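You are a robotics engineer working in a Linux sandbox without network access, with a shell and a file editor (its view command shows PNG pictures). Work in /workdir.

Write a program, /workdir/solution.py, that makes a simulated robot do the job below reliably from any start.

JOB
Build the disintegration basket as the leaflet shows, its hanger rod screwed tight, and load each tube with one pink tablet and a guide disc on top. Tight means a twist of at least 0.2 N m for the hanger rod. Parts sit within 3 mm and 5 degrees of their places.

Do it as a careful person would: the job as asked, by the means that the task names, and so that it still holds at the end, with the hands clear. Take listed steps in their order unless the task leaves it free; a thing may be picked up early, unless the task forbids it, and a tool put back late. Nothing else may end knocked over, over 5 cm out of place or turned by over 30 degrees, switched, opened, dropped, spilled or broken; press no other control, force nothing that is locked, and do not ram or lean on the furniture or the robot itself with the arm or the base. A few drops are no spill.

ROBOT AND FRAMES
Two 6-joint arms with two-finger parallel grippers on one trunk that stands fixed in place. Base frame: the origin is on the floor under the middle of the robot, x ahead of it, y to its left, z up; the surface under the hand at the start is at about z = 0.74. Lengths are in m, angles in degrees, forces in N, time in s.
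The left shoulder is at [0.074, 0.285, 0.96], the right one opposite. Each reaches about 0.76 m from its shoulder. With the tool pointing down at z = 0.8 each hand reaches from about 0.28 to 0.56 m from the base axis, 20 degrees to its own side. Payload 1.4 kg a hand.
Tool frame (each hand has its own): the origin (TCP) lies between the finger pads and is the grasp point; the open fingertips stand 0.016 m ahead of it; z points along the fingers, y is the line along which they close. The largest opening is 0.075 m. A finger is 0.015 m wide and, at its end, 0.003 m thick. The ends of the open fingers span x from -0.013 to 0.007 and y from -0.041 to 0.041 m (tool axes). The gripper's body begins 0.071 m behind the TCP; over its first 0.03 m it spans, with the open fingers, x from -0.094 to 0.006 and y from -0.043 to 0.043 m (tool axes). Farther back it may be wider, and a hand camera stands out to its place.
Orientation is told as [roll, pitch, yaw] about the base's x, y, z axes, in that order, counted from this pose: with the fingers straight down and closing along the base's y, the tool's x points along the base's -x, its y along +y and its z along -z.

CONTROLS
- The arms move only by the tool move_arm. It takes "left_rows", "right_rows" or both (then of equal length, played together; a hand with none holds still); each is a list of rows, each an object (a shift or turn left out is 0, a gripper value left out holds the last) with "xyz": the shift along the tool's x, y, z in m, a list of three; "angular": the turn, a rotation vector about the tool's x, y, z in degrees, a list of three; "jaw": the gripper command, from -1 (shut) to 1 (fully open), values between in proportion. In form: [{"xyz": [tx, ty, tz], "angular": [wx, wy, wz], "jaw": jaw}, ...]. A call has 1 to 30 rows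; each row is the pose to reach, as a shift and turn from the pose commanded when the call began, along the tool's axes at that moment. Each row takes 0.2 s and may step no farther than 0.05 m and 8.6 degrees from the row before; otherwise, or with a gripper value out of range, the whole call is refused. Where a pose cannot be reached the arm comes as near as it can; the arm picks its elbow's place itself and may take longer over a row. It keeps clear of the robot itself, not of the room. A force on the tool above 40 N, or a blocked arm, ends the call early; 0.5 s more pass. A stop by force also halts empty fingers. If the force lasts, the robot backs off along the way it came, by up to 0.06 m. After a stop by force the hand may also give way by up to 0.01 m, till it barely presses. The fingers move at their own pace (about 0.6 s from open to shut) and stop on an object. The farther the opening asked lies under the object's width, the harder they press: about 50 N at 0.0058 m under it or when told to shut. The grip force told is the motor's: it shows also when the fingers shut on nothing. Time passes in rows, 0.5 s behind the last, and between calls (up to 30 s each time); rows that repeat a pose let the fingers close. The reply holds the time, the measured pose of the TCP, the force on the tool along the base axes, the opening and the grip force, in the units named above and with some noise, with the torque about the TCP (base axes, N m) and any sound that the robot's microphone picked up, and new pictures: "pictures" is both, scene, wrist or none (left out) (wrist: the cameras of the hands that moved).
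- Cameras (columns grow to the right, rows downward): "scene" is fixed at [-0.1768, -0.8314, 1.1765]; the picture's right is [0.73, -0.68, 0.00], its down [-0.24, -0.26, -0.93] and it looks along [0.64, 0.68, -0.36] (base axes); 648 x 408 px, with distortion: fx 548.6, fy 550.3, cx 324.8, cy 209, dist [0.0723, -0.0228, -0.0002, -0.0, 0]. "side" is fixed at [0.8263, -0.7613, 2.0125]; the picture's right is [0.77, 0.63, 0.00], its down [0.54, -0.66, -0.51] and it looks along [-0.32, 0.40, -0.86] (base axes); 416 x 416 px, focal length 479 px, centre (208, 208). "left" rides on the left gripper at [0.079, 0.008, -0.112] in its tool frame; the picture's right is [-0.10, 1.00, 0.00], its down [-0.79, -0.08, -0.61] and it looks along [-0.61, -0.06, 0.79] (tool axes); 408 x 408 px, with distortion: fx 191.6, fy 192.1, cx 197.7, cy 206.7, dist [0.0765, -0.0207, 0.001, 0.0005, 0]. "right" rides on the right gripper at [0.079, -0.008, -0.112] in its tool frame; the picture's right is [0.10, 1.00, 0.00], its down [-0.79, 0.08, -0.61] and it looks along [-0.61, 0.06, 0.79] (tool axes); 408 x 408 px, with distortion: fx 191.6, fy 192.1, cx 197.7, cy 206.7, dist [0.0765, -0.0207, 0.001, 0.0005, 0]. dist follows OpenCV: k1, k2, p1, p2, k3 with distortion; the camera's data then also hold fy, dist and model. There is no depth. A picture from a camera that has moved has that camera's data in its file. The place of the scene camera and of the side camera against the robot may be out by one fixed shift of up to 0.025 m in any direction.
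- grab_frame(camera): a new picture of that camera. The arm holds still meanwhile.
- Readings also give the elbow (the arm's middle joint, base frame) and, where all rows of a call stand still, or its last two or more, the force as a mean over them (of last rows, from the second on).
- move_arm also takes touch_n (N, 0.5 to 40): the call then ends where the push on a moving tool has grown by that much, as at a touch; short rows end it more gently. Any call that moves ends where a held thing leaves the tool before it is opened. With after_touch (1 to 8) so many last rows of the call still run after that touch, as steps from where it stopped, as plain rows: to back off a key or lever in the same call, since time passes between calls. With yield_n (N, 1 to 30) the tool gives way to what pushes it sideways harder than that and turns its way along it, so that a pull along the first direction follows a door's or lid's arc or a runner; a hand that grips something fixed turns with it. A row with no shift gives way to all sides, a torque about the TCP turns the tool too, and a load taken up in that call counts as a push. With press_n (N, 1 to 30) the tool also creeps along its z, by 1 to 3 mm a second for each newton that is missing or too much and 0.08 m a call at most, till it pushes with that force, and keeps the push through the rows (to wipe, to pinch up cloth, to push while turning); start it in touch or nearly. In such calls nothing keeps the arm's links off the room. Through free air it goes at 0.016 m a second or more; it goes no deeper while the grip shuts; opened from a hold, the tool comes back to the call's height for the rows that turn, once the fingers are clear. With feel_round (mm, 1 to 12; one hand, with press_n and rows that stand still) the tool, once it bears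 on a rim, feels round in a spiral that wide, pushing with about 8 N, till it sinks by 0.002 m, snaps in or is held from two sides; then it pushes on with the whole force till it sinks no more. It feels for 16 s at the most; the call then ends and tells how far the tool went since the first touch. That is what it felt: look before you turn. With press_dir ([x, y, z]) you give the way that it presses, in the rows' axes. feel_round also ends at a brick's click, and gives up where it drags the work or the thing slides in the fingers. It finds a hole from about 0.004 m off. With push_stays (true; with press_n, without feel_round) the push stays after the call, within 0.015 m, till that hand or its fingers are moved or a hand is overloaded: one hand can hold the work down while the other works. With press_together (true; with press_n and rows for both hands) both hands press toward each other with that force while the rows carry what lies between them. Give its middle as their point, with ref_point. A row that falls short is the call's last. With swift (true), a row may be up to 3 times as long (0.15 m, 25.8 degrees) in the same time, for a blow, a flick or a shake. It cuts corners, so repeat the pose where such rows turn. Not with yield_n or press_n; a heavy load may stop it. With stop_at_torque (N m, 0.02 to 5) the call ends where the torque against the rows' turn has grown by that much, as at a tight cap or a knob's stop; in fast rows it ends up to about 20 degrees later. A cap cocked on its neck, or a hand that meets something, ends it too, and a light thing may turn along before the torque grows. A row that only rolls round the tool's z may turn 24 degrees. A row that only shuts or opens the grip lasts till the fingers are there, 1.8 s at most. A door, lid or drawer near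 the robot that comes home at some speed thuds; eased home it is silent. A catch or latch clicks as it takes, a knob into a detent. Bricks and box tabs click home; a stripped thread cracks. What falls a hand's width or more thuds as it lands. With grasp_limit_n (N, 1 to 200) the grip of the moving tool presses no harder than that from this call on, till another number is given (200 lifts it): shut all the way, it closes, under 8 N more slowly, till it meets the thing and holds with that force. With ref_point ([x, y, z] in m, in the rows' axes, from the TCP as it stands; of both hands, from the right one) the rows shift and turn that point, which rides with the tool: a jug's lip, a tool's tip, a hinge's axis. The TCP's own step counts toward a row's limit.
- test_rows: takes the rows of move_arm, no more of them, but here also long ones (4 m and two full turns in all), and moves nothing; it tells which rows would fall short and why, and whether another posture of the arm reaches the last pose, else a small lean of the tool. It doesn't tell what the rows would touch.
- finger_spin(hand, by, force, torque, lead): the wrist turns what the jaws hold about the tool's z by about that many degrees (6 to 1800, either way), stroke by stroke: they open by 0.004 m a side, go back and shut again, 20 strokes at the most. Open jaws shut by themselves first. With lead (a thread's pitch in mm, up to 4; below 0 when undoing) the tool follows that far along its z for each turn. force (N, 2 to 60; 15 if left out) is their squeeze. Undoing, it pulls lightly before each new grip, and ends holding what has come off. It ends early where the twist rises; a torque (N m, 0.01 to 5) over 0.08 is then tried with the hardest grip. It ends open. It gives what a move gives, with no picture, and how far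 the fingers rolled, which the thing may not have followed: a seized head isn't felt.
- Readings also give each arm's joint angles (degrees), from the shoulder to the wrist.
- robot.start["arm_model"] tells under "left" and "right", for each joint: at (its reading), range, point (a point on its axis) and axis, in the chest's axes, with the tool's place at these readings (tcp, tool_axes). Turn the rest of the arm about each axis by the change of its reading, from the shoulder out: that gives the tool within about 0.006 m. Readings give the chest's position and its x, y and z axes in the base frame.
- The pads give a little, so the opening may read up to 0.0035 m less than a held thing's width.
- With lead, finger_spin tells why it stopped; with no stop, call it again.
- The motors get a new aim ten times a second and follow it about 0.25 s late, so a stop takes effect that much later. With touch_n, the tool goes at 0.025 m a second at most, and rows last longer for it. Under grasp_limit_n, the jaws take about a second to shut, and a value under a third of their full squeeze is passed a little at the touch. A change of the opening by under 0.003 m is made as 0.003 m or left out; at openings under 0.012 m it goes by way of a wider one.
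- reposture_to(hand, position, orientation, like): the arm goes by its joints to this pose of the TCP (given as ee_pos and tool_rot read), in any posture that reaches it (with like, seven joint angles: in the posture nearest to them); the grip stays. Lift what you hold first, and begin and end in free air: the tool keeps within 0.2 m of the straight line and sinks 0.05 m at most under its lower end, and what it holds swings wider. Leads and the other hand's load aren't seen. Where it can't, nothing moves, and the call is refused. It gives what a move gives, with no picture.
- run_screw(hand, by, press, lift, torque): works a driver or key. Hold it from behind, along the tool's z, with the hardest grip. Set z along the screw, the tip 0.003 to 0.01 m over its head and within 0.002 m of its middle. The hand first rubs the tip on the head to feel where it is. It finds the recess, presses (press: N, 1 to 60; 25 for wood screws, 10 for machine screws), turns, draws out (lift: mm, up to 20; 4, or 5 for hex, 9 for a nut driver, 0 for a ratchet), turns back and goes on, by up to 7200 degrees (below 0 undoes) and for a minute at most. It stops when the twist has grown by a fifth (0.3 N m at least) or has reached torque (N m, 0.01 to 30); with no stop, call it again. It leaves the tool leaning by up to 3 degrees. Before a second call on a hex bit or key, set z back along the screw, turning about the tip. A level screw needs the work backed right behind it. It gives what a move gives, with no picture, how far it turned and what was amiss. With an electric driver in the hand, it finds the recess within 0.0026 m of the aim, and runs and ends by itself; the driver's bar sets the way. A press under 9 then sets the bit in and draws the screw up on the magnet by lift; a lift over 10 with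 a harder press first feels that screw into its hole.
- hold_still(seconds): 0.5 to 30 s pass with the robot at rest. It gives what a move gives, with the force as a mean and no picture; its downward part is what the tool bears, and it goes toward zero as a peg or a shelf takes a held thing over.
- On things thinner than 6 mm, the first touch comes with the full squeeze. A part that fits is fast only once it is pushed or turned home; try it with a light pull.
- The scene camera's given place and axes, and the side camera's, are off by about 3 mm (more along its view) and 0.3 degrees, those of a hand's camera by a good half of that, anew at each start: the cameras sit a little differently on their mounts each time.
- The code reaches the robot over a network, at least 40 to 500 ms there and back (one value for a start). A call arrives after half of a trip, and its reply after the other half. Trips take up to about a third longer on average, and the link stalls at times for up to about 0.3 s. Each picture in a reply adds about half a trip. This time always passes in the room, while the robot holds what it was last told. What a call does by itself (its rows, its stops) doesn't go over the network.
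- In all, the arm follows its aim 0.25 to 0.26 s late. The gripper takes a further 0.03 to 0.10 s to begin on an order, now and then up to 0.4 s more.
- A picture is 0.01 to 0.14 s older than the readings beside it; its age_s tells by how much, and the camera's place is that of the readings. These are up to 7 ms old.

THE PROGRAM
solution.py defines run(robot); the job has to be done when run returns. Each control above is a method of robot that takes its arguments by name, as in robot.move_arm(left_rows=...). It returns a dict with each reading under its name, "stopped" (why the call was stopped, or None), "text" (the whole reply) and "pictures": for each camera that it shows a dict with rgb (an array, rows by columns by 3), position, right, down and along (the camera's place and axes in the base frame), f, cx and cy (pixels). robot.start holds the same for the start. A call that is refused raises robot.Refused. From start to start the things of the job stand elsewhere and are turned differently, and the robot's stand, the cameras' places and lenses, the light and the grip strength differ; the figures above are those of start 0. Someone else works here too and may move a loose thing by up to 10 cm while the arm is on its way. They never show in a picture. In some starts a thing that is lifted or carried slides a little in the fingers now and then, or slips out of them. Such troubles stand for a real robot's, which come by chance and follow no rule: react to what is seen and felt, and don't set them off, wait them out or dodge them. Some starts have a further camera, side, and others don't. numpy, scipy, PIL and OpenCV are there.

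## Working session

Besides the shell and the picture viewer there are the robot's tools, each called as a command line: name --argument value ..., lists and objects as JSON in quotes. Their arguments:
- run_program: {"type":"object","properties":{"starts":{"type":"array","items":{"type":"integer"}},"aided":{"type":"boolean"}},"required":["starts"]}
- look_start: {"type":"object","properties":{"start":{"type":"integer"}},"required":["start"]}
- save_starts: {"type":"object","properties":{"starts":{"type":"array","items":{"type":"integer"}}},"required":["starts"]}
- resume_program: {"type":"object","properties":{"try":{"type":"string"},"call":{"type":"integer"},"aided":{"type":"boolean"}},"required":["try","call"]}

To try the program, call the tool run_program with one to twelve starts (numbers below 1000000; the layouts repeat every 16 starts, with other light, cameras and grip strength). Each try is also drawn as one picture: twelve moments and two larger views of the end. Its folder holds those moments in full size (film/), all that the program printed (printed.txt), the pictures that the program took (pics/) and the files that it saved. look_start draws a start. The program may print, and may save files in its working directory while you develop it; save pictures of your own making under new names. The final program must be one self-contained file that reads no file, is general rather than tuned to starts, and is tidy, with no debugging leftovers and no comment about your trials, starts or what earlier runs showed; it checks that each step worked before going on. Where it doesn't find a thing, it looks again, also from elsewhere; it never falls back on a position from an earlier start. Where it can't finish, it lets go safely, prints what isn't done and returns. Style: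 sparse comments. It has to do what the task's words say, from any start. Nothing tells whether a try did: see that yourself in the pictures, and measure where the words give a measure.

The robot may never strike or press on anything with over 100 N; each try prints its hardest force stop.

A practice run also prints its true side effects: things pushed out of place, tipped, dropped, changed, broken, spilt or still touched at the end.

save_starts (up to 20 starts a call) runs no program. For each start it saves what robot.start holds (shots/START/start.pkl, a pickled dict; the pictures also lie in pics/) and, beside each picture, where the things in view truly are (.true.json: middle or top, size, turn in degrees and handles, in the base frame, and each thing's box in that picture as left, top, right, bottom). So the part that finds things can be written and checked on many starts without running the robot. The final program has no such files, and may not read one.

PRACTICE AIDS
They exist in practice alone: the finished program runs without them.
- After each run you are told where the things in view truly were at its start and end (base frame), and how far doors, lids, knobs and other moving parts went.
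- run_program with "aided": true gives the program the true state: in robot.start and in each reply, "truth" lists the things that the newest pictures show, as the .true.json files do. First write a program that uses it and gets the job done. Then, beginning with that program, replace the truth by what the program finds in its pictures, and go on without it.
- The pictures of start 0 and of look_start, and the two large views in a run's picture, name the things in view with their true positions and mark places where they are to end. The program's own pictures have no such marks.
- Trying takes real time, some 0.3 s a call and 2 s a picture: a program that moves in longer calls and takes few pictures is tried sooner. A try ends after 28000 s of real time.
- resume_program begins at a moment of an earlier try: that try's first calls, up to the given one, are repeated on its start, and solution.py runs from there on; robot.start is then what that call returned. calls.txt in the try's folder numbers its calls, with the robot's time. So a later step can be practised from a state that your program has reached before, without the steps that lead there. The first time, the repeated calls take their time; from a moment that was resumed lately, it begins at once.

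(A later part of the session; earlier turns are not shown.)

```bash
cd /workdir && ls && wc -l src/*.py && cat src/p9_job.py
```

```text
build.py
cache.py
d.sh
dev
e.py
err0.py
fing.py
fite.py
fitk.py
fitp.py
fitp2.py
fitt.py
fr.py
g.sh
maps.py
mk.py
mk2.py
mont.py
off.py
pics
runs
s.sh
shots
solution.py
src
src_bak1
src_bak10
src_bak11
src_bak2
src_bak3
src_bak4
src_bak5
src_bak6
src_bak7
src_bak8
src_bak9
start0
sub.py
t.py
t1.py
t10.py
t100.py
t101.py
t102.py
t103.py
t104.py
t105.py
t106.py
t107.py
t108.py
t109.py
t11.py
t110.py
t12.py
t13.py
t14.py
t15.py
t16.py
t17.py
t18.py
t19.py
t2.py
t20.py
t21.py
t22.py
t23.py
t24.py
t25.py
t26.py
t27.py
t28.py
t29.py
t3.py
t30.py
t31.py
t32.py
t33.py
t34.py
t35.py
t36.py
t37.py
t38.py
t39.py
t4.py
t40.py
t41.py
t42.py
t43.py
t44.py
t45.py
t46.py
t47.py
t48.py
t49.py
t5.py
t50.py
t50b.py
t51.py
t52.py
t53.py
t54.py
t55.py
t56.py
t57.py
t58.py
t59.py
t6.py
t60.py
t61.py
t62.py
t63.py
t64.py
t65.py
t66.py
t67.py
t68.py
t69.py
t7.py
t70.py
t71.py
t72.py
t73.py
t74.py
t75.py
t76.py
t77.py
t78.py
t79.py
t8.py
t80.py
t81.py
t82.py
t83.py
t84.py
t85.py
t86.py
t87.py
t88.py
t89.py
t9.py
t90.py
t91.py
t92.py
t93.py
t94.py
t95.py
t96.py
t97.py
t98.py
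t99.py
up.py
v
    81 src/dev.py
   192 src/p1_base.py
   308 src/p2_view.py
   223 src/p3_arm.py
    98 src/p4_calib.py
   198 src/p5_find.py
   259 src/p6_plan.py
   276 src/p7_site.py
   231 src/p8_hand.py
   425 src/p9_job.py
     8 src/x_1.py
    20 src/x_2.py
    36 src/x_3.py
    36 src/x_4.py
    21 src/x_5.py
    39 src/x_cal.py
     6 src/x_disc.py
    28 src/x_moved.py
     8 src/x_rod.py
    20 src/x_survey.py
    37 src/x_trouble.py
    11 src/z_run.py
  2561 total


# ---------------------------------------------------------------- the job

RISE = {TUBE: 0.09, LID: 0.025, ROD: 0.1, TABLET: 0.04, DISC: 0.035}
SEAT_GAPE = 6 * MM
STROKE_STEP = 5 * DEG
MOST_STROKES, MOST_EARLY_DRAGS, MOST_STEPS, MOST_SETBACKS = 30, 5, 90, 12
TIGHT_READING = 0.36  # N m, with up to 0.1 of joint friction in it


class Job(Hands):
    def __init__(self, robot):
        super().__init__(robot)
        self.tight, self.drags, self.doubts = False, 0, []

    @property
    def mishaps(self):
        return Setback, self.robot.Refused, ValueError, cv2.error

    def seat(self, kind, k, solids):
        pose = self.base @ SEATS[kind][k]
        gape, sight_cost = (2 * MM, 3) if kind is DISC else (SEAT_GAPE, 0)
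        return Goal(kind, pose, solids, RISE[kind], gape, sight_cost, self.failures_of(kind, pose[:3, 3]))

    def order_pockets(self):
        """Leaves those pockets till last that can be reached between their neighbours."""
        left, order = list(self.empty[TUBE]), []
        while left:
            def cost(k):
                others = [solid for j in left if j != k for solid in TUBE.solids(self.base @ SEATS[TUBE][j])]
                return min(self.seat(TUBE, k, self.fixed + others).table(arm)[0].min() for arm in self.arms)
            order.insert(0, min(left, key=cost))
            left.remove(order[0])
        self.empty[TUBE] = order

    @staticmethod
    def displacement(view, shape, pose, room, name, least=0.35):
        """How something shows displaced from where the calibration has it."""
        fit = Fit([view], shape, pose, room)
        print('  ' + name, round(fit.quality, 2), fit.count, (fit.place - pose[:3, 3]) * 1e3, untwist(fit.pose @ inv(pose))[3:] / DEG)  #D
        if fit.quality < least:
            raise Setback(f'the {name} is not in its place')
        return fit.pose @ inv(pose)

    def see_base(self, view):
        with suppress(Setback):
            return self.displacement(view, lambda eye: base_shape(eye, HOLES[self.empty[TUBE]]), self.base, slack(2, 2, 0.3, 0.3), 'lower plate')
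        return np.eye(4)

    def see_lid(self, view):
        return self.displacement(view, lid_shape, self.base @ SEATS[LID][0], slack(2, 1, 0.3, 1), 'top plate', 0.15)

    def start(self, thing):
        kind = thing.kind
        return Goal(kind, thing.pose, self.solids(thing), kind.lift, GAPE, 2, self.failures_of(kind, thing.place))

    def rests(self, kind, solids):
        return [] if kind is ROD else rests_for(kind, free_spots(self.arms, solids, self.base), solids)

    def is_wedged(self, thing):
        """Whether a tablet is too near a wall to lie flat."""
        walls = [solid for solid in self.fixed if solid.pose[2, 3] + solid.half[2] > thing.place[2]]
        return thing.kind is TABLET and any(solid.distance(thing.place) < TABLET_R + 0.5 * MM for solid in walls)

    def fetch(self, thing):
        """Brings a thing to a better place, in an unusual grip or by dragging it. Tells whether there was a way."""
        start, tries = self.start(thing), self.failures_of(thing.kind, thing.place)
        drag = self.plan_drag(thing, start.solids) if self.is_wedged(thing) or tries % 3 == 0 else None
        leg = None if drag else odd_leg(self.arms, start, self.rests(start.kind, start.solids), np.random.default_rng(len(self.failures)))
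        print('FETCH', thing.kind.name, thing.place * 1e3, leg and (leg.arm.side, round(float(leg.cost), 1), round(np.arccos(-leg.pick[2, 2]) / DEG), round(np.arccos(-leg.place[2, 2]) / DEG)), 'call', self.robot.n)  #D
        if leg:
            self.pick(thing, leg)
            self.set_down(leg)
            return True
        drag = self.plan_drag(thing, start.solids) if drag is None else drag
        if drag:
            self.drags += 1
            self.drag(thing, *drag)
            self.look_round()
        return bool(drag)

    def next_in_lee(self):
        """A thing that had better be taken before the basket stands in the way."""
        for thing in self.loose[::-1]:
            if thing.in_lee is None:
                parts = (TUBE,) if thing.kind in (TUBE, LID) else (TUBE, LID, ROD)
                basket = [solid for kind in parts for seat in SEATS[kind] for solid in kind.solids(self.base @ seat)]
                thing.in_lee = thing.kind is not ROD and self.awkwardness(thing.kind, thing.pose, self.fixed + self.fences + basket) > 14
            if thing.in_lee and thing.merit > 0.35 and self.failures_of(thing.kind, thing.place) < 2:
                return thing

    def fit_next(self, kind):
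        """Takes the handiest thing of a kind to a seat, or as far as one grip allows."""
        things = [thing for thing in self.loose if thing.kind is kind]
        urgent = self.next_in_lee() if kind is TUBE and self.drags < MOST_EARLY_DRAGS else None
        if urgent and urgent.kind is not TUBE:
            self.failures.append((urgent.kind, urgent.place))
            return self.fetch(urgent)
        if not things:
            self.failures.append((None, np.zeros(3)))
            raise Setback(f'no {kind.name} is in sight')
        solids = self.solids()
        seats = {self.seat(kind, k, solids): k for k in self.empty[kind][:1 if kind is TUBE else 6]}
        failures = {thing: self.failures_of(kind, thing.place) for thing in things}
        starts = {self.start(thing): thing for thing in ([urgent] if urgent else things)}
        start, end = min(itertools.product(starts, seats),
                         key=lambda pair: (min(best_leg(self.arms, *pair).cost, 30) + 5 * max(failures[starts[pair[0]]] - 1, 0)
                                           + 30 * (starts[pair[0]].merit < 0.35) - 30 * self.on_base(starts[pair[0]].place)))
        thing = starts[start]
        self.failures.append((kind, thing.place))
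        leg = first_leg(self.arms, start, end, self.rests(start.kind, start.solids))
        print(kind.name.upper(), seats[end], thing.place * 1e3, leg and (leg.arm.side, round(float(leg.cost), 1), leg.end is end, round(np.arccos(-leg.pick[2, 2]) / DEG), round(np.arccos(-leg.place[2, 2]) / DEG)), 'call', self.robot.n)  #D
        if leg is None or failures[thing] % 3 == 2 or (self.is_wedged(thing) and failures[thing] < 2):
            if self.fetch(thing):
                return
            if leg is None:
                raise Setback(f'the {kind.name} cannot be reached')
        self.pick(thing, leg)
        if leg.end is not end:
            return self.set_down(leg)
        self.failures[-1] = kind, end.pose[:3, 3]
        {TUBE: self.seat_tube, LID: self.seat_lid, ROD: self.seat_rod, TABLET: self.drop_tablet, DISC: self.drop_disc}[kind](leg)
        if kind in (TABLET, DISC) and not self.holds(kind, seats[end]):
            raise Setback(f'the {kind.name} has missed its tube')
        self.failures.pop()
        self.mark_fitted(kind, seats[end])

    def set_down(self, leg):
        arm = leg.arm
        tool = self.line_up(leg, self.bring(leg), lambda view: np.eye(4), shift(z=5.5 * MM))
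        arm.push(tool, arm.pressing(2 * MM) @ shift(z=-2 * MM) @ tool)
        thing = self.let_go(arm, GAPE)
        thing.pose, thing.in_lee = self.on_support(leg.end.pose, thing.kind, 0.012), False
        self.loose.append(thing)

    def seat_tube(self, leg):
        arm = leg.arm
        self.enter(leg, self.see_base, POCKET_DEPTH, POCKET_DEPTH)
        self.let_go(arm, SEAT_GAPE)
        self.robot.tag = 'out'  #D
        self.displacement(arm.look(), rim_shape, leg.end.pose, slack(1.5, 1, 0.01, 0.01), 'tube', 0.5)

    def seat_lid(self, leg):
        arm = leg.arm
        self.enter(leg, self.see_base, RECESS_DEPTH, RECESS_DEPTH)
        self.let_go(arm, GAPE)
        self.robot.tag = 'out'  #D
        fit = Fit([arm.look()], lid_shape, leg.end.pose, slack(3, 3, 2, 3))
        print('  seated', round(fit.quality, 2), untwist(inv(leg.end.pose) @ fit.pose) / ([MM] * 3 + [DEG] * 3))  #D
        if fit.quality < 0.35 or not self.is_seated(fit.pose):
            raise Setback('the top plate is not seated')

    def lower_rod(self, leg, see_seat, entry):
        """Once the bore guides the rod, it is held lightly, so that it follows and does not bind."""
        arm = leg.arm
        tool = self.enter(leg, see_seat, entry, 8 * MM)
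        arm.jaws(0, grasp_limit_n=10)
        height = arm.miss(tool)[2]
        arm.sink(shift(z=height) @ tool, np.linspace(0, height, 9)[1:], 7 * MM)
        print('  stud', arm.miss(tool)[:3] * 1e3, arm.reply[arm.side + '_finger_force'])  #D
        self.let_go(arm, GAPE, 0.03)

    def seat_rod(self, leg):
        self.lower_rod(leg, self.see_lid, ROD_LEN - 4 * MM)

    def plan_stroke(self):
        """The arm and the grips, about the knob's underside, of the best quarter turn clockwise."""
        knob = Goal(ROD, at(self.base[:3, 3]) @ shift(z=HUB_TOP), self.solids(self.fitted[-1]), 0.04, GAPE)
        strokes = []
        for arm, lean in itertools.product(self.arms, range(10, 55, 5)):
            grips = rot(Z, np.arange(30, -30, -1) * STROKE_STEP) @ grip(lean, 15 * MM)
            costs = knob.judge(arm, knob.pose @ grips) + lean / 30
            strokes += [(costs[k:k + 19].max(), arm, grips[k:k + 19]) for k in range(len(grips) - 18)]
        cost, arm, grips = min(strokes, key=lambda stroke: stroke[0])
        if cost == np.inf:
            raise Setback('the knob cannot be turned')
        return arm, grips

    def plate_turn(self, view):
        """How far the top plate is turned clockwise from its place."""
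        seat = self.base @ SEATS[LID][0]
        fits = [Fit([view], lid_shape, seat @ rot(Z, turn * DEG), slack(2, 2, 0.5, 4)) for turn in (0, -7, -14, -21)]
        print('  turn', [(f.count, round(bearing((inv(seat) @ f.pose)[:3, 0]) / DEG, 1)) for f in fits])  #D
        return -bearing((inv(seat) @ max(fits, key=lambda fit: fit.count).pose)[:3, 0])

    def stroke(self, arm, tools):
        """Turns the knob, slowly once it resists, and back if the top plate comes along. Tells whether to go on."""
        arm.glide(shift(z=-2 * MM) @ tools[1:], pace=0.035, stop_at_torque=0.25)
        for step in range(norm(untwist(inv(tools) @ arm.tool)[:, 3:]).argmin() + 1, len(tools)):
            arm.glide(tools[[step]], look=True)
            torque, turn = arm.reply[arm.side + '_torque'][2], self.plate_turn(arm.look())
            print('  snug', step, torque)  #D
            if turn > 3.5 * DEG:
                arm.glide(tools[[max(step - round(turn / STROKE_STEP), 0)]])
                return False
            if torque > TIGHT_READING:
                self.tight = True
                return False
        return True

    def tighten(self):
        """Turns the knob in quarter turns until the twist is well over what is asked."""
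        arm, grips = self.plan_stroke()
        knob = self.base[:3, 3] + [0, 0, HUB_TOP]
        self.robot.tag = 'knob'  #D
        view = self.go(arm, arm.solve(shift(z=0.04) @ at(knob) @ grips[0]), ROD.width + GAPE, look=True)
        tools = at(carry(self.see_lid(view), knob[None])[0]) @ grips
        arm.descend(tools[0], (0.02, 0.008, 0.003))
        for _ in range(MOST_STROKES):
            arm.creep(shift(z=MM) @ tools[0])
            arm.jaws(0, 4, grasp_limit_n=60)
            felt = arm.opening > 2 * ROD_R + 3 * MM
            go_on = self.grips(arm, ROD) and self.stroke(arm, tools)
            print('STROKE', _, arm.opening, arm.reply[arm.side + '_torque'], arm.miss(tools[0])[2] * 1e3)  #D
            arm.jaws(ROD.width + GAPE)
            if not go_on:
                break
            arm.glide(tools[::-1], pace=0.035)
        arm.take_lead()
        arm.rise(0.04)
        if not felt:
            self.fitted.pop()
            self.empty[ROD].append(0)
        if not self.tight:
            raise Setback('the rod did not come tight')
        self.fitted[-1].pose = at(knob)

    def drop_tablet(self, leg):
        arm = leg.arm
        self.line_up(leg, self.bring(leg), self.see_lid, np.eye(4), 1.5 * MM)
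        self.let_go(arm, SEAT_GAPE, 0.025)

    def work_in(self, arm, mouth, plate):
        """Stirs the held disc on the mouth of its hole, pressing ever harder, until the fingertips meet the plate."""
        arm.push(mouth, shift(z=-2 * MM) @ mouth)
        print('  touch', arm.miss(mouth)[:3] * 1e3, round((arm.lowest - plate) * 1e3, 1), self.robot.disc(arm))  #D
        centre = mouth
        for depth in np.array([3, 4, 6, 8, 10, 10]) * MM:
            miss = arm.miss(mouth)[:3]
            if arm.lowest - plate < 3 * MM:
                centre, radii = at(miss) @ shift(z=-2 * MM) @ mouth, np.linspace(2, 0.7, 12)
            else:
                centre, radii = at(miss * [-0.7, -0.7, 0]) @ centre, np.linspace(1, 2.5, 16)
            arm.stir(arm.pressing(depth) @ centre, radii * MM)
            print('  stir', arm.miss(mouth)[:3] * 1e3, round((arm.lowest - plate) * 1e3, 1), self.robot.disc(arm), arm.reply[arm.side + '_wrist_force'])  #D
            if depth > 3 * MM and arm.lowest - plate < 0.6 * MM:
                break

    def drop_disc(self, leg):
        """The hole is hardly wider than the disc, which may tumble if it is let go before it is well in.
        Later tries lie nearer or farther, as the camera tells that least well."""
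        arm, pose = leg.arm, self.bring(leg)
        away = unit((pose - arm.tool @ arm.mount)[:3, 3] * [1, 1, 0])
        for tries, farther in enumerate(np.array([0, -1.5, 1.5, -3, 3, 0, -1.5, 1.5]) * MM):
            over = at(farther * away) @ shift(z=DISC_THICK / 2)
            home = self.line_up(leg, pose, self.see_lid, shift(z=4 * MM) @ over)
            mouth, plate = over @ home, (home @ arm.hold)[2, 3]
            self.work_in(arm, mouth, plate)
            if arm.lowest - plate < (1.2 + 0.15 * tries) * MM:
                arm.push(arm.pressing(3 * MM) @ at(arm.miss(mouth)[:3]) @ mouth)
                print('  eased', arm.miss(mouth)[:3] * 1e3, round((arm.lowest - plate) * 1e3, 1), self.robot.disc(arm))  #D
                self.let_go(arm, 3.5 * MM, 0.025)
                return
            arm.rise(0.012)
        raise Setback('the disc does not go in')

    def wipe(self, hole, disc, depth):
        """Presses the shut fingertips on a disc that has stuck in the mouth of its hole, and strokes it toward its high side."""
        goal = Goal(DISC, hole @ shift(z=-DISC_THICK / 2), self.solids(), 0.031, -DISC.width)
        grips = np.array([tip_grip(lean, DISC_THICK / 2 + 4 * MM) for lean in LEANS])
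        cost, arm, tool = min(((cost + lean / 20 + 2 * (arm is not self.active), arm, tool)
                               for arm in self.arms for cost, tool, lean in zip(*goal.options(arm, grips), LEANS)), key=lambda option: option[0])
        if cost == np.inf:
            raise Setback('a hole cannot be reached')
        self.robot.tag = 'wipe'  #D
        view = self.go(arm, arm.solve(shift(z=0.03) @ tool), 0, look=True)
        uphill = -unit(disc[:3, 2] * [1, 1, 0])
        top = carry(disc, BORES[:1])[0] - hole[:3, 3]
        start = self.see_lid(view) @ at(top + 4 * MM * uphill) @ shift(z=-4 * MM) @ tool
        arm.descend(start, (0.015, 0.009, 0.006))
        arm.settle(shift(z=0.006) @ start, MM, 2)
        arm.push(start, *[at(way * MM * uphill) @ arm.pressing(min(way / 3, 1) * depth) @ start for way in range(12)])
        print('  wipe', arm.miss(start)[:3] * 1e3, uphill, arm.reply[arm.side + '_wrist_force'])  #D
        arm.rise(0.02)

    def view_down(self, hole):
        """A picture from straight over a hole."""
        random = np.random.default_rng(len(self.failures))
        height, spin, aside, nod = random.uniform([0.09, -np.pi, -0.5, -0.6], [0.2, np.pi, 0.5, -0.3], (8000, 4)).T
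        cameras = hole @ shift(z=height) @ rot(X, np.pi) @ rot(Z, spin) @ rot(Y, aside) @ rot(X, nod)
        options = []
        for arm in self.arms:
            joints = arm.solve(cameras @ inv(arm.mount), 5 * DEG)
            costs = norm(joints - arm.joints) + 10 * height + stretch_cost(joints) + 3 * (arm is not self.active)
            best = np.argsort(costs)[:min(400, np.isfinite(costs).sum())]
            gaps = np.maximum(self.room(arm, joints[best], self.solids(), 0), 1e-4)
            options += [(costs[k] + 0.1 / gap, arm, joints[k]) for k, gap in zip(best, gaps) if gap > 0.015]
        if not options:
            raise Setback('a tube cannot be looked into')
        _, arm, joints = min(options, key=lambda option: option[0])
        self.robot.tag = 'down'  #D
        return self.go(arm, joints, 0, look=True)

    def uppermost(self, k):
        """The kind of part that shows at the bottom of a tube, if any. A disc that sticks in the mouth is freed first."""
        hole = self.base @ shift(z=LID_TOP) @ at(HOLES[k])
        u, v = grid(*[np.arange(-10, 11) * MM] * 2)
        bottom = np.c_[u, v, 0 * u][np.hypot(u, v) <= 10 * MM]
        for depth in np.array([5, 9, 13, 17, 21, 21]) * MM:
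            view = self.view_down(hole)
            mouth = self.see_lid(view) @ hole
            tablet_top = mouth @ shift(z=TABLET_THICK - POCKET_DEPTH - LID_TOP)
            pink = np.quantile(sample(view.pink / (view.grey + 0.05), view.pixel(carry(tablet_top, bottom))), 0.88)
            disc, stuck = match_bores(view, mouth @ shift(z=-3 * MM), np.diag(slack(0.4, 1, 14, 0.01)))
            flat = match_bores(view, tablet_top @ shift(z=DISC_THICK / 2), np.diag(slack(1, 2, 3, 0.01)))[1]
            print('  DOWN', k, round(pink, 2), round(flat, 2), round(stuck, 2), round(np.arccos(disc[2, 2]) / DEG), (view.eye - hole[:3, 3]) * 1e3, [(t['name'][-6:], t['centre'][2], t['tilt']) for t in view.arm.reply.get('truth', []) if t['name'][-4:] in ('disc', 'blet') and norm(t['centre'][:2] - hole[:2, 3]) < 0.018])  #D
            if pink > 0.25:
                return TABLET
            if stuck < 0.3:
                return DISC if flat > 0.15 else None
            self.wipe(hole, hole @ inv(mouth) @ disc, depth)
        raise Setback('a disc sticks in its hole')

    def holds(self, kind, k):
        """Whether a tube holds its tablet, or its disc."""
        uppermost = self.uppermost(k)
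        if kind is DISC and uppermost is None:
            self.doubts.append('a disc that may not lie flat on its tablet')
            return True
        return uppermost is kind

    @property
    def kind(self):
        """The kind of part whose turn it is."""
        return next((kind for kind in SEATS if self.empty[kind] or (kind is ROD and not self.tight)), None)

    def empty_hand(self):
        """Draws the working hand back, and sets down what it still holds."""
        arm = self.active
        if arm is None:
            return
        if arm.held and not self.grips(arm, arm.held.kind):
            if arm.held.kind is ROD and self.on_base(arm.tool[:3, 3]):
                self.mark_fitted(ROD, 0)  # it may have dropped into the bore; tighten() will feel that
            arm.held = None
        with suppress(Setback):
            arm.rise(0.09 if arm.held and arm.held.kind is ROD else 0.03)
        if arm.held:
            kind, solids = arm.held.kind, self.solids()
            origin = Goal(kind, self.rod_in_holder if kind is ROD else arm.held.pose, solids, kind.lift, GAPE)
            options = [(*rest.options(arm, inv(arm.hold)[None]), rest) for rest in [origin] + self.rests(kind, solids)]
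            _, tools, rest = min(options, key=lambda option: option[0][0] + 20 * (option[2] is origin))
            leg = SimpleNamespace(arm=arm, place=tools[0], end=rest)
            if kind is ROD:
                self.lower_rod(leg, lambda view: np.eye(4), HOLDER[2] - HOLDER_FLOOR)
            else:
                self.set_down(leg)

    def set_up(self):
        for arm in self.arms:
            arm.travel([arm.station(*PARK)], opening=0)
        self.look_round(self.calibrate(self.survey(SURVEY)), furnish=True)
        self.order_pockets()

    def find_strays(self, kind):
        """The tablets or discs that have come to lie on the top plate."""
        top = self.base @ shift(z=LID_TOP)
        views = [self.view_down(top @ at(hole)) for hole in HOLES[::2]]
        if kind is TABLET:
            fits = find_tablets(Plan(views, self.base, -0.07, 0.07, 0.07), top[2, 3])
            finds = [(at([*fit.place[:2], top[2, 3] + kind.top]), fit.quality) for fit in fits if abs(fit.place[2] - top[2, 3]) < 0.012]
        else:
            guesses = top @ rot(Z, np.arange(24) * 15 * DEG) @ shift(0.034, 0, kind.top)
            finds = [match_bores(view, guess, np.diag(slack(6, 1, 8, 0.01)))
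                     for view in views for guess in guesses if norm((guess[:3, 3] - view.eye)[:2]) < 0.036]
            finds = [find for find in finds if norm(carry(top, HOLES)[:, :2] - find[0][:2, 3]).min() > 3.5 * MM]
        print('  strays', [((pose[:3, 3] * 1e3).round(), round(np.arccos(pose[2, 2]) / DEG), round(merit, 2)) for pose, merit in sorted(finds, key=lambda find: -find[1])[:4]])  #D
        finds = [Thing(kind, pose) for pose, merit in sorted(finds, key=lambda find: -find[1]) if merit > 0.35 and self.on_base(pose[:3, 3])]
        return finds[:1]

    def recover(self):
        """Finds out anew where things are; a missing tablet or disc may have fallen onto the top plate or into a tube."""
        self.empty_hand()
        self.look_round()
        kind = self.kind
        if kind in (TABLET, DISC):
            if self.in_sight(kind) < len(self.empty[kind]):
                self.loose += self.find_strays(kind)
            for k in list(self.empty[kind]):
                if self.in_sight(kind) < len(self.empty[kind]) and self.holds(kind, k):
                    self.mark_fitted(kind, k)

    def work(self):
        upset, setbacks = False, 0
        for _ in range(MOST_STEPS):
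            if self.kind is None or setbacks > MOST_SETBACKS:
                break
            self.robot.dump(self)  #D
            kind, undone = self.kind, self.undone()
            try:
                if upset:
                    self.recover()
                elif self.empty[kind]:
                    self.fit_next(kind)
                else:
                    self.tighten()
                upset = kind is TUBE and self.kind is LID
            except self.mishaps as setback:
                if not isinstance(setback, Setback): _tb.print_exc(file=_sys.stdout)  #D
                print('SETBACK', setback, 'call', self.robot.n)  #D
                self.robot.setback()  #D
                upset, setbacks = True, setbacks + 1
            setbacks *= undone == self.undone()

    def finish(self):
        with suppress(*self.mishaps):
            self.empty_hand()
        with suppress(*self.mishaps):
            if self.active:
                self.park()

    def undone(self):
        tasks = [f'{count} x {kind.name} to be put in' for kind, count in self.wanted.items() if count]
        return tasks + ['the rod to be screwed tight'] * (not self.tight) + self.doubts
```

```bash
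cd /workdir && cat src/p1_base.py src/p2_view.py
```

```text
"""Builds the disintegration basket and loads its tubes, guided by the two hand cameras.

Poses are 4x4 matrices in the base frame, lengths in metres, angles in radians.
"""
import copy
import itertools
from contextlib import suppress
from functools import cached_property
from types import SimpleNamespace

import cv2
import numpy as np
from scipy import ndimage
from scipy.optimize import least_squares
from scipy.spatial.transform import Rotation

DEG = np.pi / 180
MM = 1e-3
X, Y, Z = 0, 1, 2

TABLE = 0.74
PLATE_R, HOLE_RING = 48 * MM, 31 * MM
PLATE_Z = TABLE + 26 * MM
POCKET_DEPTH, RECESS_DEPTH = 6 * MM, 4.5 * MM
TUBE_R, WALL_R, TUBE_LEN = 13 * MM, 11.8 * MM, 77.5 * MM
LID_THICK, HUB_R, HUB_HEIGHT = 9 * MM, 12.3 * MM, 15 * MM
TABLET_R, TABLET_THICK = 6 * MM, 6 * MM
DISC_R, DISC_THICK, CHAMFER = 10.35 * MM, 9.5 * MM, 1.3 * MM
ROD_R, ROD_LEN, KNOB_R, KNOB_HEIGHT, BUTTON_HEIGHT = 6 * MM, 85 * MM, 13 * MM, 15.5 * MM, 18 * MM
HOLDER, DISC_RACK = (60 * MM, 60 * MM, 40 * MM), (270 * MM, 110 * MM, 6 * MM)
HOLDER_FLOOR, RAIL_OFFSET = 5 * MM, 30 * MM
LID_TOP = TUBE_LEN - POCKET_DEPTH - RECESS_DEPTH + LID_THICK
HUB_TOP = LID_TOP + HUB_HEIGHT
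HOLE_ANGLES = (90 + 60 * np.arange(6)) * DEG
HOLES = HOLE_RING * np.c_[np.cos(HOLE_ANGLES), np.sin(HOLE_ANGLES), np.zeros(6)]
BORES = np.array([[0, 0, 4.75], [6, 0, 4.75], [0, 6, 4.75], [-6, 0, 4.75], [0, -6, 4.75]]) * MM


class Setback(Exception):
    """A step did not work out; it may be tried again."""


# ---------------------------------------------------------------- geometry

def rot(axis, angle):
    i, j = (axis + 1) % 3, (axis + 2) % 3
    T = np.tile(np.eye(4), np.shape(angle) + (1, 1))
    T[..., i, i] = T[..., j, j] = np.cos(angle)
    T[..., j, i] = np.sin(angle)
    T[..., i, j] = -np.sin(angle)
    return T


def at(p):
    T = np.tile(np.eye(4), np.shape(p)[:-1] + (1, 1))
    T[..., :3, 3] = p
    return T


def shift(x=0., y=0., z=0.):
    return at(np.stack(np.broadcast_arrays(x, y, z), -1))


def twist(v):
    """Pose from a shift and a rotation vector."""
    v = np.asarray(v, float)
    T = at(v[..., :3])
    T[..., :3, :3] = Rotation.from_rotvec(v[..., 3:]).as_matrix()
    return T


def untwist(T):
    return np.concatenate([T[..., :3, 3], Rotation.from_matrix(T[..., :3, :3]).as_rotvec()], -1)


def carry(T, points):
    return points @ np.swapaxes(T[..., :3, :3], -1, -2) + T[..., None, :3, 3]


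def norm(v):
    return np.linalg.norm(v, axis=-1)


def unit(v):
    return v / norm(v)[..., None]


def wrap(angle, period=2 * np.pi):
    return (angle + period / 2) % period - period / 2


def bearing(v):
    return np.arctan2(v[..., 1], v[..., 0])


def is_upright(pose):
    return abs(pose[2, 2]) > 0.9


def grid(*axes):
    return [a.ravel() for a in np.meshgrid(*axes, indexing='ij')]


inv = np.linalg.inv
DOWN = np.diag([-1., 1., -1., 1.])


def facing(yaw, lean):
    """Tool orientation with the fingers leaning from straight down toward the direction yaw."""
    return rot(Z, yaw) @ rot(Y, -lean) @ DOWN


# ---------------------------------------------------------------- the arms

UPPER_ARM, FOREARM, ELBOW_BEND, WRIST = 0.264, 0.2523, 0.24, 0.0742
WRIST_TO_TCP = np.array([0.044, 0, 0.1664])
JOINT_LOW = np.array([-148, -88, 2, -88, -88, -118]) * DEG
JOINT_HIGH = np.array([148, 118, 175, 88, 88, 118]) * DEG
MAX_OPENING = 75 * MM
CAMERA_MOUNT = {
    'left': shift(0.079, 0.0078, -0.113) @ rot(Z, 95.59 * DEG) @ rot(X, -37.74 * DEG),
    'right': shift(0.0793, -0.0082, -0.1116) @ rot(Z, 84.41 * DEG) @ rot(X, -37.72 * DEG)}


def link_frames(q):
    q = np.moveaxis(q, -1, 0)
    elbow = rot(Z, q[0]) @ shift(x=0.02) @ rot(Y, q[1]) @ shift(z=UPPER_ARM)
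    forearm = elbow @ rot(Y, q[2] - ELBOW_BEND) @ shift(z=FOREARM)
    wrist = forearm @ rot(Y, q[3] + ELBOW_BEND) @ shift(z=WRIST)
    return elbow, forearm, wrist, wrist @ rot(X, q[4]) @ rot(Z, q[5]) @ at(WRIST_TO_TCP)


def forward(q):
    """Tool poses in the frame of the arm's root."""
    return link_frames(q)[-1]


def inverse(T, stretch=0.):
    """Joint angles for tool poses; NaN where the arm is too short by more than stretch."""
    w = T[..., :3, 3] - T[..., :3, :3] @ WRIST_TO_TCP
    swing = bearing(w)
    M = rot(Z, -swing) @ T
    dip = np.arctan2(M[..., 0, 2], M[..., 2, 2]) % (2 * np.pi)
    N = rot(Y, -dip) @ M
    r = norm(w[..., :2]) - 0.02 - WRIST * np.sin(dip)
    z = w[..., 2] - WRIST * np.cos(dip)
    reach = np.hypot(r, z)
    reach -= np.clip(reach - 0.999 * (UPPER_ARM + FOREARM), 0, stretch)
    c = (reach ** 2 - UPPER_ARM ** 2 - FOREARM ** 2) / (2 * UPPER_ARM * FOREARM)
    bend = np.arccos(np.where(abs(c) <= 1, c, np.nan))
    shoulder = np.arctan2(r, z) - np.arctan2(FOREARM * np.sin(bend), UPPER_ARM + FOREARM * np.cos(bend))
    elbow = bend + ELBOW_BEND
    return np.stack([swing, shoulder, elbow, dip - shoulder - elbow,
                     np.arctan2(-N[..., 1, 2], N[..., 2, 2]), np.arctan2(-N[..., 0, 1], N[..., 0, 0])], -1)


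def sag(q):
    """How far the shoulder and the wrist give under the arm's own weight."""
    dip = q[..., 1:4].sum(-1)
    out = np.zeros(np.shape(q))
    out[..., 1] = (0.2 + 0.35 * np.sin(q[..., 1])) * DEG
    out[..., 3] = 0.55 * np.sin(dip) * DEG
    out[..., 4] = 0.34 * np.cos(dip) * np.sin(q[..., 4]) * DEG
    return out


def finger_points():
    """Surface points of one finger; y counts outward from its pad."""
    points = []
    for z in (15, 12.5, 10, 6, 2, -3, -9, -16, -25, -36, -50, -64, -78):
        back = np.interp(z, (-50, -14, 10, 15), (-94, -38, -13, -7))
        thick = np.interp(z, (-55, -19, -10, 0, 15), (29, 10.3, 6.8, 4.7, 3))
        xs = np.linspace(back, 7, int((7.5 - back) / (5 if z > -5 else 11)) + 2)
        points += [(x, y, z) for x in xs for y in (0, thick)]
    return np.array(points + [(7, 0, z) for z in (-12, -20, -29, -33, -41, -45, -55, -60)]) * MM


def palm_balls():
    """Balls (x, y, z, radius) round the gripper's body and its camera."""
    balls = [(x, y, z, 12) for x in (-84, -64, -44, -24, -4) for y in (-36, -12, 12, 36) for z in (-80, -96)]
    balls += [(-44, 0, z, 34) for z in (-120, -145, -170)]
    balls += [(x, 0, -125, 9) for x in (0, 20, 40, 60)] + [(87, y, -122, 16) for y in (-8, 8)]
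    return np.array(balls, float) * MM


FINGER, PALM = finger_points(), palm_balls()
FINGERTIP = np.array([7, 0, 14.3]) * MM


def hand_balls(opening):
    finger = np.c_[FINGER + [0, opening / 2, 0], np.zeros(len(FINGER))]
    return np.vstack([finger, finger * [1, -1, 1, 1], PALM])


# ---------------------------------------------------------------- pictures

def sample(image, uv, mode=cv2.INTER_LINEAR):
    uv = np.asarray(uv, np.float32)
    flat = uv.reshape(-1, uv.shape[-2], 2)
    values = cv2.remap(image, flat, None, mode, borderMode=cv2.BORDER_REPLICATE)
    return values.reshape(uv.shape[:-1] + image.shape[2:])


def is_teal(rgb):
    r, g, b = np.moveaxis(cv2.blur(rgb, (3, 3)), -1, 0)
    return (r < 0.6 * g) & (g > 0.52 * b) & (g < 1.05 * b) & (b > 0.2 * np.median(b))


def is_blue(colour):
    return (colour[..., 2] > 1.45 * colour[..., 1]) & (colour[..., 2] > 0.8)


class View:
    """One picture of a hand camera. Its pose follows the arm's calibration."""

    def __init__(self, arm, picture):
        self.arm, self.opening = arm, arm.opening
        self.rgb = picture['rgb'].astype(np.float32)
        self.focal = np.array([picture['f'], picture.get('fy', picture['f'])])
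        self.centre = np.array([picture['cx'], picture['cy']]) - 0.5
        self.dist = np.array(picture.get('dist', np.zeros(5)), float)
        given = at(picture['position'])
        given[:3, :3] = Rotation.from_matrix(np.transpose([picture[k] for k in ('right', 'down', 'along')])).as_matrix()
        self.reading = inverse(at(-arm.told_root) @ given @ inv(CAMERA_MOUNT[arm.side]))
        self.reading[0] -= arm.slack
        self.update()
        self.open_sky = self.not_hidden_by_hand()

    @cached_property
    def colour(self):
        """The picture with the bench top as (1, 1, 1)."""
        some = cv2.blur(self.rgb, (3, 3))[20:260:3, ::3][self.open_sky[20:260:3, ::3] > 0] + 0.01
        relative = some / self.arm.bench_colour
        hue = np.ptp(relative, axis=1) / relative.mean(1)
        return self.rgb / np.median(some[hue <= max(0.15, np.quantile(hue, 0.2))], 0)

    @cached_property
    def grey(self):
        return self.colour.mean(2)

    @property
    def relief(self):
        """The same, for edges that may be bright on either side."""
        return self.grey

    @cached_property
    def green(self):
        """The tint of the glass: on grey it looks green, on the blue rack pale. NaN where it cannot be told."""
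        colour = cv2.GaussianBlur(self.colour, (0, 0), 0.8)
        green = colour @ np.float32([-0.5, 1, -0.5])
        blue = cv2.morphologyEx(is_blue(colour).astype(np.uint8), cv2.MORPH_CLOSE, np.ones((25, 25), np.uint8))
        unclear = cv2.dilate(blue | is_teal(self.colour), np.ones((7, 7), np.uint8)) > 0
        level = np.clip(128 + 400 * np.where(unclear, 0, green), 0, 255).astype(np.uint8)
        green = np.where(unclear, np.nan, green - (cv2.medianBlur(level, 91) - np.float32(127.5)) / 400)
        rack = cv2.erode(blue, np.ones((5, 5), np.uint8)) > 0
        if rack.any():
            pale = colour[rack, 0] / (colour[rack, 2] + 0.01)
            green[rack] = 0.3 * (pale - np.median(pale))
        return green

    @cached_property
    def pink(self):
        return self.colour @ np.float32([1, -1, 0])

    def update(self):
        self.tool = self.arm.pose(self.arm.to_true(self.reading))
        self.pose = self.tool @ self.arm.mount
        self.eye = self.pose[:3, 3]

    def image_of(self, local):
        x, y = np.moveaxis(local[..., :2] / np.maximum(local[..., 2:], 0.3 * norm(local)[..., None]), -1, 0)
        k1, k2, p1, p2 = self.dist[:4]
        r = x * x + y * y
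        gain = 1 + k1 * np.minimum(r, 2.5) + k2 * np.minimum(r, 2.5) ** 2
        return np.stack([x * gain + 2 * p1 * x * y + p2 * (r + 2 * x * x),
                         y * gain + p1 * (r + 2 * y * y) + 2 * p2 * x * y], -1) * self.focal + self.centre

    def pixel(self, points):
        return self.image_of((points - self.eye) @ self.pose[:3, :3])

    def ray(self, uv):
        K = np.array([[self.focal[0], 0, self.centre[0]], [0, self.focal[1], self.centre[1]], [0, 0, 1]])
        flat = cv2.undistortPoints(np.array(uv, float).reshape(-1, 1, 2), K, self.dist)[:, 0]
        return unit(np.c_[flat, np.ones(len(flat))] @ self.pose[:3, :3].T).reshape(np.shape(uv)[:-1] + (3,))

    def at_height(self, uv, z):
        d = self.ray(uv)
        return self.eye + d * ((z - self.eye[2]) / np.minimum(d[..., 2], -0.02))[..., None]

    def not_hidden_by_hand(self):
        mask = np.zeros(self.rgb.shape[:2], np.uint8)
        mask[2:-2, 2:-2] = 1
        finger = FINGER + [0, self.opening / 2, 0]
        body = np.transpose(grid((-0.094, 0.008), (-0.052, 0.052), (-0.058, -0.15)))
        parts = [finger[(finger[:, 2] >= low) & (finger[:, 2] <= high)] * [1, side, 1]
                 for side in (-1, 1) for low, high in ((-0.017, 1), (-1, -0.015))]
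        for part in parts + [body]:
            uv = self.image_of(carry(inv(self.arm.mount), part))
            cv2.fillConvexPoly(mask, cv2.convexHull(uv.round().astype(np.int32)), 0)
        return cv2.erode(mask, np.ones((5, 5), np.uint8))

    def shows(self, points):
        return sample(self.open_sky, self.pixel(np.atleast_2d(points)), cv2.INTER_NEAREST) > 0

    def plan(self, image, xs, ys, z):
        """The picture laid onto a level plane, and where that plane is in view."""
        uv = self.pixel(np.stack(np.broadcast_arrays(xs[:, None], ys[None, :], z), -1))
        return sample(image, uv), sample(self.open_sky, uv, cv2.INTER_NEAREST) > 0


# ---------------------------------------------------------------- fitting outlines to pictures

FAINTEST = {'grey': 0.025, 'relief': 0.035, 'green': 0.012, 'pink': 0.05}


def circle(centre, radius, count, eye):
    """Points, tangents and outward normals of a level circle, and which points face the eye."""
    a = (np.arange(count) + 0.5) * 2 * np.pi / count
    out = np.c_[np.cos(a), np.sin(a), 0 * a]
    points = np.asarray(centre) + radius * out
    return points, np.cross([0, 0, 1.], out), out, ((eye - points) * out).sum(1) > 0


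def outline(*pieces):
    """Joins pieces (points, tangents, directions to the darker side, which of them to keep)."""
    return [np.concatenate([piece[k][piece[3]] for piece in pieces]) for k in range(3)]


def behind_post(points, eye, centre, radius, low, high):
    """Which points an upright cylinder hides from the eye."""
    heights = np.linspace(low, high, 8)[:, None]
    t = np.clip((heights - points[:, 2]) / (eye[2] - points[:, 2]), 0, 1)[..., None]
    crossing = points + t * (eye - points)
    return ((norm(crossing[..., :2] - centre[:2]) < radius) & (t[..., 0] > 0)).any(0)


def find_edges(view, channel, T, points, tangents, darker, reach):
    """Searches across each point of an outline for a step in a channel, or a bright line if it has no dark side."""
    image = getattr(view, channel)
    uv, along, across = (view.pixel(carry(T, points + 1e-4 * d)) for d in (0, tangents, darker))
    along = unit(along - uv + 1e-12)
    normal = along[:, ::-1] * [-1, 1]
    normal *= np.where(((across - uv) * normal).sum(1) < 0, -1, 1)[:, None]
    steps = np.arange(-reach - 2, reach + 2.01, 0.5)
    line = uv[:, None] + normal[:, None] * steps[:, None]
    profile = sum(sample(image, line + k * along[:, None], cv2.INTER_CUBIC) for k in (-0.8, 0, 0.8)) / 3
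    known = ~np.isnan(profile[:, len(steps) // 2])
    ridge = profile[:, 4:-4] - (profile[:, :-8] + profile[:, 8:]) / 2
    response = np.where(norm(darker)[:, None] > 0, profile[:, 3:-5] - profile[:, 5:-3], ridge / 2)
    response = np.nan_to_num(abs(response) if channel == 'relief' else response)
    before, here, after = response[:, :-2], response[:, 1:-1], response[:, 2:]
    steps = steps[5:-5]
    peaks = np.where((here >= before) & (here > after), here, 0)
    best = np.arange(len(uv)), (peaks * np.exp(-0.5 * (steps / reach) ** 2)).argmax(1)
    offset = steps[best[1]] + (before - after)[best] / (4 * np.minimum((before - 2 * here + after)[best], -1e-6))
    seen = known & (sample(view.open_sky, uv, cv2.INTER_NEAREST) > 0)
    found = seen & (peaks[best] > FAINTEST[channel])
    return SimpleNamespace(view=view, points=points[found], uv=(uv + normal * offset[:, None])[found], normal=normal[found],
                           is_step=(norm(darker[found]) > 0) & (channel != 'relief'), sought=seen.sum())


class Fit:
    """The pose of an outline that best matches some pictures, held near a guess by slack (in its own axes)."""

    GLOW = 0.3  # pixels by which bright faces may look larger than they are

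    def __init__(self, views, shape, guess, slack, reaches=(4, 3, 2, 1.5)):
        slack = np.diag(slack) if np.ndim(slack) == 1 else slack
        x = np.zeros(7)
        probes = np.vstack([np.zeros(6), np.eye(6) * 1e-5])
        for reach in reaches:
            T = guess @ twist(slack @ x[:6])
            edges = [find_edges(view, channel, T, *lines, reach) for view in views
                     for channel, lines in shape(carry(inv(T), view.eye[None])[0]).items()]
            glow = self.GLOW * np.concatenate([e.is_step for e in edges])
            for _ in range(3):
                T = guess @ twist(slack @ x[:6] + probes)
                errors = np.hstack([((e.view.pixel(carry(T, e.points)) - e.uv) * e.normal).sum(-1) for e in edges])
                miss = errors[0] + glow * x[6]
                slope = np.vstack([slack.T @ (errors[1:] - errors[0]) * 1e5, glow])
                weighted = slope / (1 + (miss / (0.25 * reach)) ** 2) / 0.6 ** 2
                information = weighted @ slope.T + np.eye(7)
                x -= np.linalg.solve(information, weighted @ miss + x)
        self.pose = guess @ twist(slack @ x[:6])
        self.place = self.pose[:3, 3]
        self.spread = slack @ inv(information)[:6, :6] @ slack.T
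        self.edges, self.miss = edges, miss  #D
        self.count = int((abs(miss) < 0.7).sum())
        self.quality = self.count / max(sum(e.sought for e in edges), 1)


def slack(across, up, tilt, spin):
    return [across * MM, across * MM, up * MM, tilt * DEG, tilt * DEG, spin * DEG]


def slack_about(frame, amounts):
    """Slack along and about the axes of a frame that is given in the fitted thing's own."""
    return untwist(frame @ twist(np.diag(amounts) * 1e-3) @ inv(frame)).T * 1e3


def hole_rims(eye, near_radius, far_radius, far_drop, holes=HOLES):
    for centre in holes:
        points, tangents, out, near = circle(centre, near_radius, 24, eye)
        points[~near] = centre + far_radius * out[~near] - [0, 0, far_drop]
        yield points, tangents, -out, np.ones(24, bool)


def base_shape(eye, open_holes=HOLES):
    """The lower plate on its stand, about the middle of the plate's top."""
    points, tangents, out, near = circle((0, 0, 0), PLATE_R, 72, eye)
    points[near, 2] = -6.4 * MM
    pieces = [(points, tangents, out, np.ones(72, bool)), *hole_rims(eye, 13.95 * MM, 13.4 * MM, 1 * MM, open_holes)]
    for x, y in itertools.product((-63 * MM, 63 * MM), repeat=2):
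        pieces.append(circle((x, y, -14.7 * MM), 4 * MM, 10, eye)[:3] + (np.ones(10, bool),))
    return {'grey': outline(*pieces)}


def lid_shape(eye):
    """The top plate, about the middle of its flat top."""
    pieces = [circle((0, 0, 0), PLATE_R, 72, eye)[:3] + (np.ones(72, bool),)]
    pieces += hole_rims(eye, 11.7 * MM, 10.7 * MM, 1.5 * MM)
    seen = [~behind_post(piece[0], eye, np.zeros(3), HUB_R + MM, 0, HUB_HEIGHT) for piece in pieces]
    return {'grey': outline(*[piece[:3] + (keep,) for piece, keep in zip(pieces, seen)])}


def cylinder_pieces(eye, radius, low, high, count):
    """The silhouette of a cylinder along z."""
    for z, end_in_view in ((low, eye[2] < low), (high, eye[2] > high)):
        points, tangents, out, near = circle((0, 0, z), radius, count, eye)
        yield points, tangents, unit(out + [0, 0, 1 if z == high else -1]), near != end_in_view
    zs = np.linspace(low, high, int(count * (high - low) / (2 * np.pi * radius)) + 3)[1:-1]
    for side in (-1, 1):
        angle = bearing(eye) + side * np.arccos(min(radius / norm(eye[:2]), 1))
        out = np.tile([np.cos(angle), np.sin(angle), 0], (len(zs), 1))
        yield radius * out + np.outer(zs, [0, 0, 1]), 0 * out + [0, 0, 1], out, np.full(len(zs), norm(eye[:2]) > 1.3 * radius)


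def box_shape(size):
    """The silhouette of a dark box."""
    def shape(eye):
        half, pieces = np.array(size) / 2, []
        for axis, a, b in itertools.product(range(3), (-1, 1), (-1, 1)):
            i, j = (axis + 1) % 3, (axis + 2) % 3
            points = np.zeros((min(int(size[axis] / 0.005), 16), 3))
            points[:, axis] = np.linspace(-0.88, 0.88, len(points)) * half[axis]
            points[:, i], points[:, j] = a * half[i], b * half[j]
            inward = 0 * points - a * np.eye(3)[i] - b * np.eye(3)[j]
            on_outline = (a * eye[i] > half[i]) != (b * eye[j] > half[j])
            pieces.append((points, 0 * points + np.eye(3)[axis], inward, np.full(len(points), on_outline)))
        return {'grey': outline(*pieces)}
    return shape


def rim_shape(eye, heights=(TUBE_LEN / 2,)):
    """The bright cut end of a tube."""
    rings = [circle((0, 0, 0.992 * z), WALL_R, 24, eye) for z in heights]
    return {'grey': outline(*[(points, tangents, 0 * out, np.ones(24, bool)) for points, tangents, out, _ in rings])}


def tube_shape(eye):
    return {'green': outline(*cylinder_pieces(eye, WALL_R, -TUBE_LEN / 2, TUBE_LEN / 2, 16)),
            **rim_shape(eye, (-TUBE_LEN / 2, TUBE_LEN / 2))}


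def tablet_shape(eye):
    return {'pink': outline(*cylinder_pieces(eye, TABLET_R, -TABLET_THICK / 2, TABLET_THICK / 2, 20))}


def rod_shape(eye):
    shaft = list(cylinder_pieces(eye, ROD_R, -ROD_LEN, -KNOB_R * eye[2] / norm(eye[:2]) - 2 * MM, 24))
    return {'relief': outline(*cylinder_pieces(eye, KNOB_R, 0, KNOB_HEIGHT, 28), shaft[0], *shaft[2:])}


def disc_shape(eye):
    return {'grey': outline(circle((0, 0, DISC_THICK / 2 - CHAMFER), DISC_R, 28, eye)[:3] + (np.ones(28, bool),))}


def fingertip_shape(eye):
    """The silhouette of the shut fingers, about their end."""
    side, back = grid((-1, 1), np.arange(3, 22, 2) * MM)
    flanks = np.c_[0 * side, side * (1.76 * MM + 0.177 * back), -back], np.c_[0 * side, -0.177 * side, side ** 2], np.outer(side, [0, -1, 0])
    end = np.outer([-0.6, 0, 0.6], [0, MM, 0]), np.tile([0, 1, 0], (3, 1)), np.tile([0, 0, -1], (3, 1))
    return {'grey': [np.vstack(pair) for pair in zip(flanks, end)]}


def match_bores(view, guess, slack):
    """The pose of a disc, from the five dark bores in its top, and how clearly they show."""
    lines = np.ones((1, 7)), np.ones((5, 1)), np.eye(5), np.eye(5)[::-1]
    light = np.minimum.reduce([cv2.morphologyEx(view.grey, cv2.MORPH_CLOSE, np.uint8(line)) for line in lines])
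    spots = cv2.GaussianBlur(1 - view.grey / (light + 0.01), (0, 0), 0.6)
    random = np.random.default_rng(0)
    x, spins = random.normal(size=(30000, 6)), random.uniform(0, np.pi / 2, 30000)
    for spread in (0.25, 0.15, 0.08, 0.04, 0.02, 0):
        poses = guess @ twist(x @ slack.T) @ rot(Z, spins)
        darkness = np.maximum(sample(spots, view.pixel(carry(poses, BORES)), cv2.INTER_CUBIC), 0)
        best = np.argsort(0.001 * norm(x) ** 2 - np.sqrt(darkness).mean(1))[:300]
        pose, clearness = poses[best[0]], np.sort(darkness[best[0]])[1]
        x = np.repeat(x[best], 15, 0) + spread * random.normal(size=(4500, 6))
        spins = np.repeat(spins[best], 15) + 0.4 * spread * random.normal(size=4500)
    return pose, clearness
```

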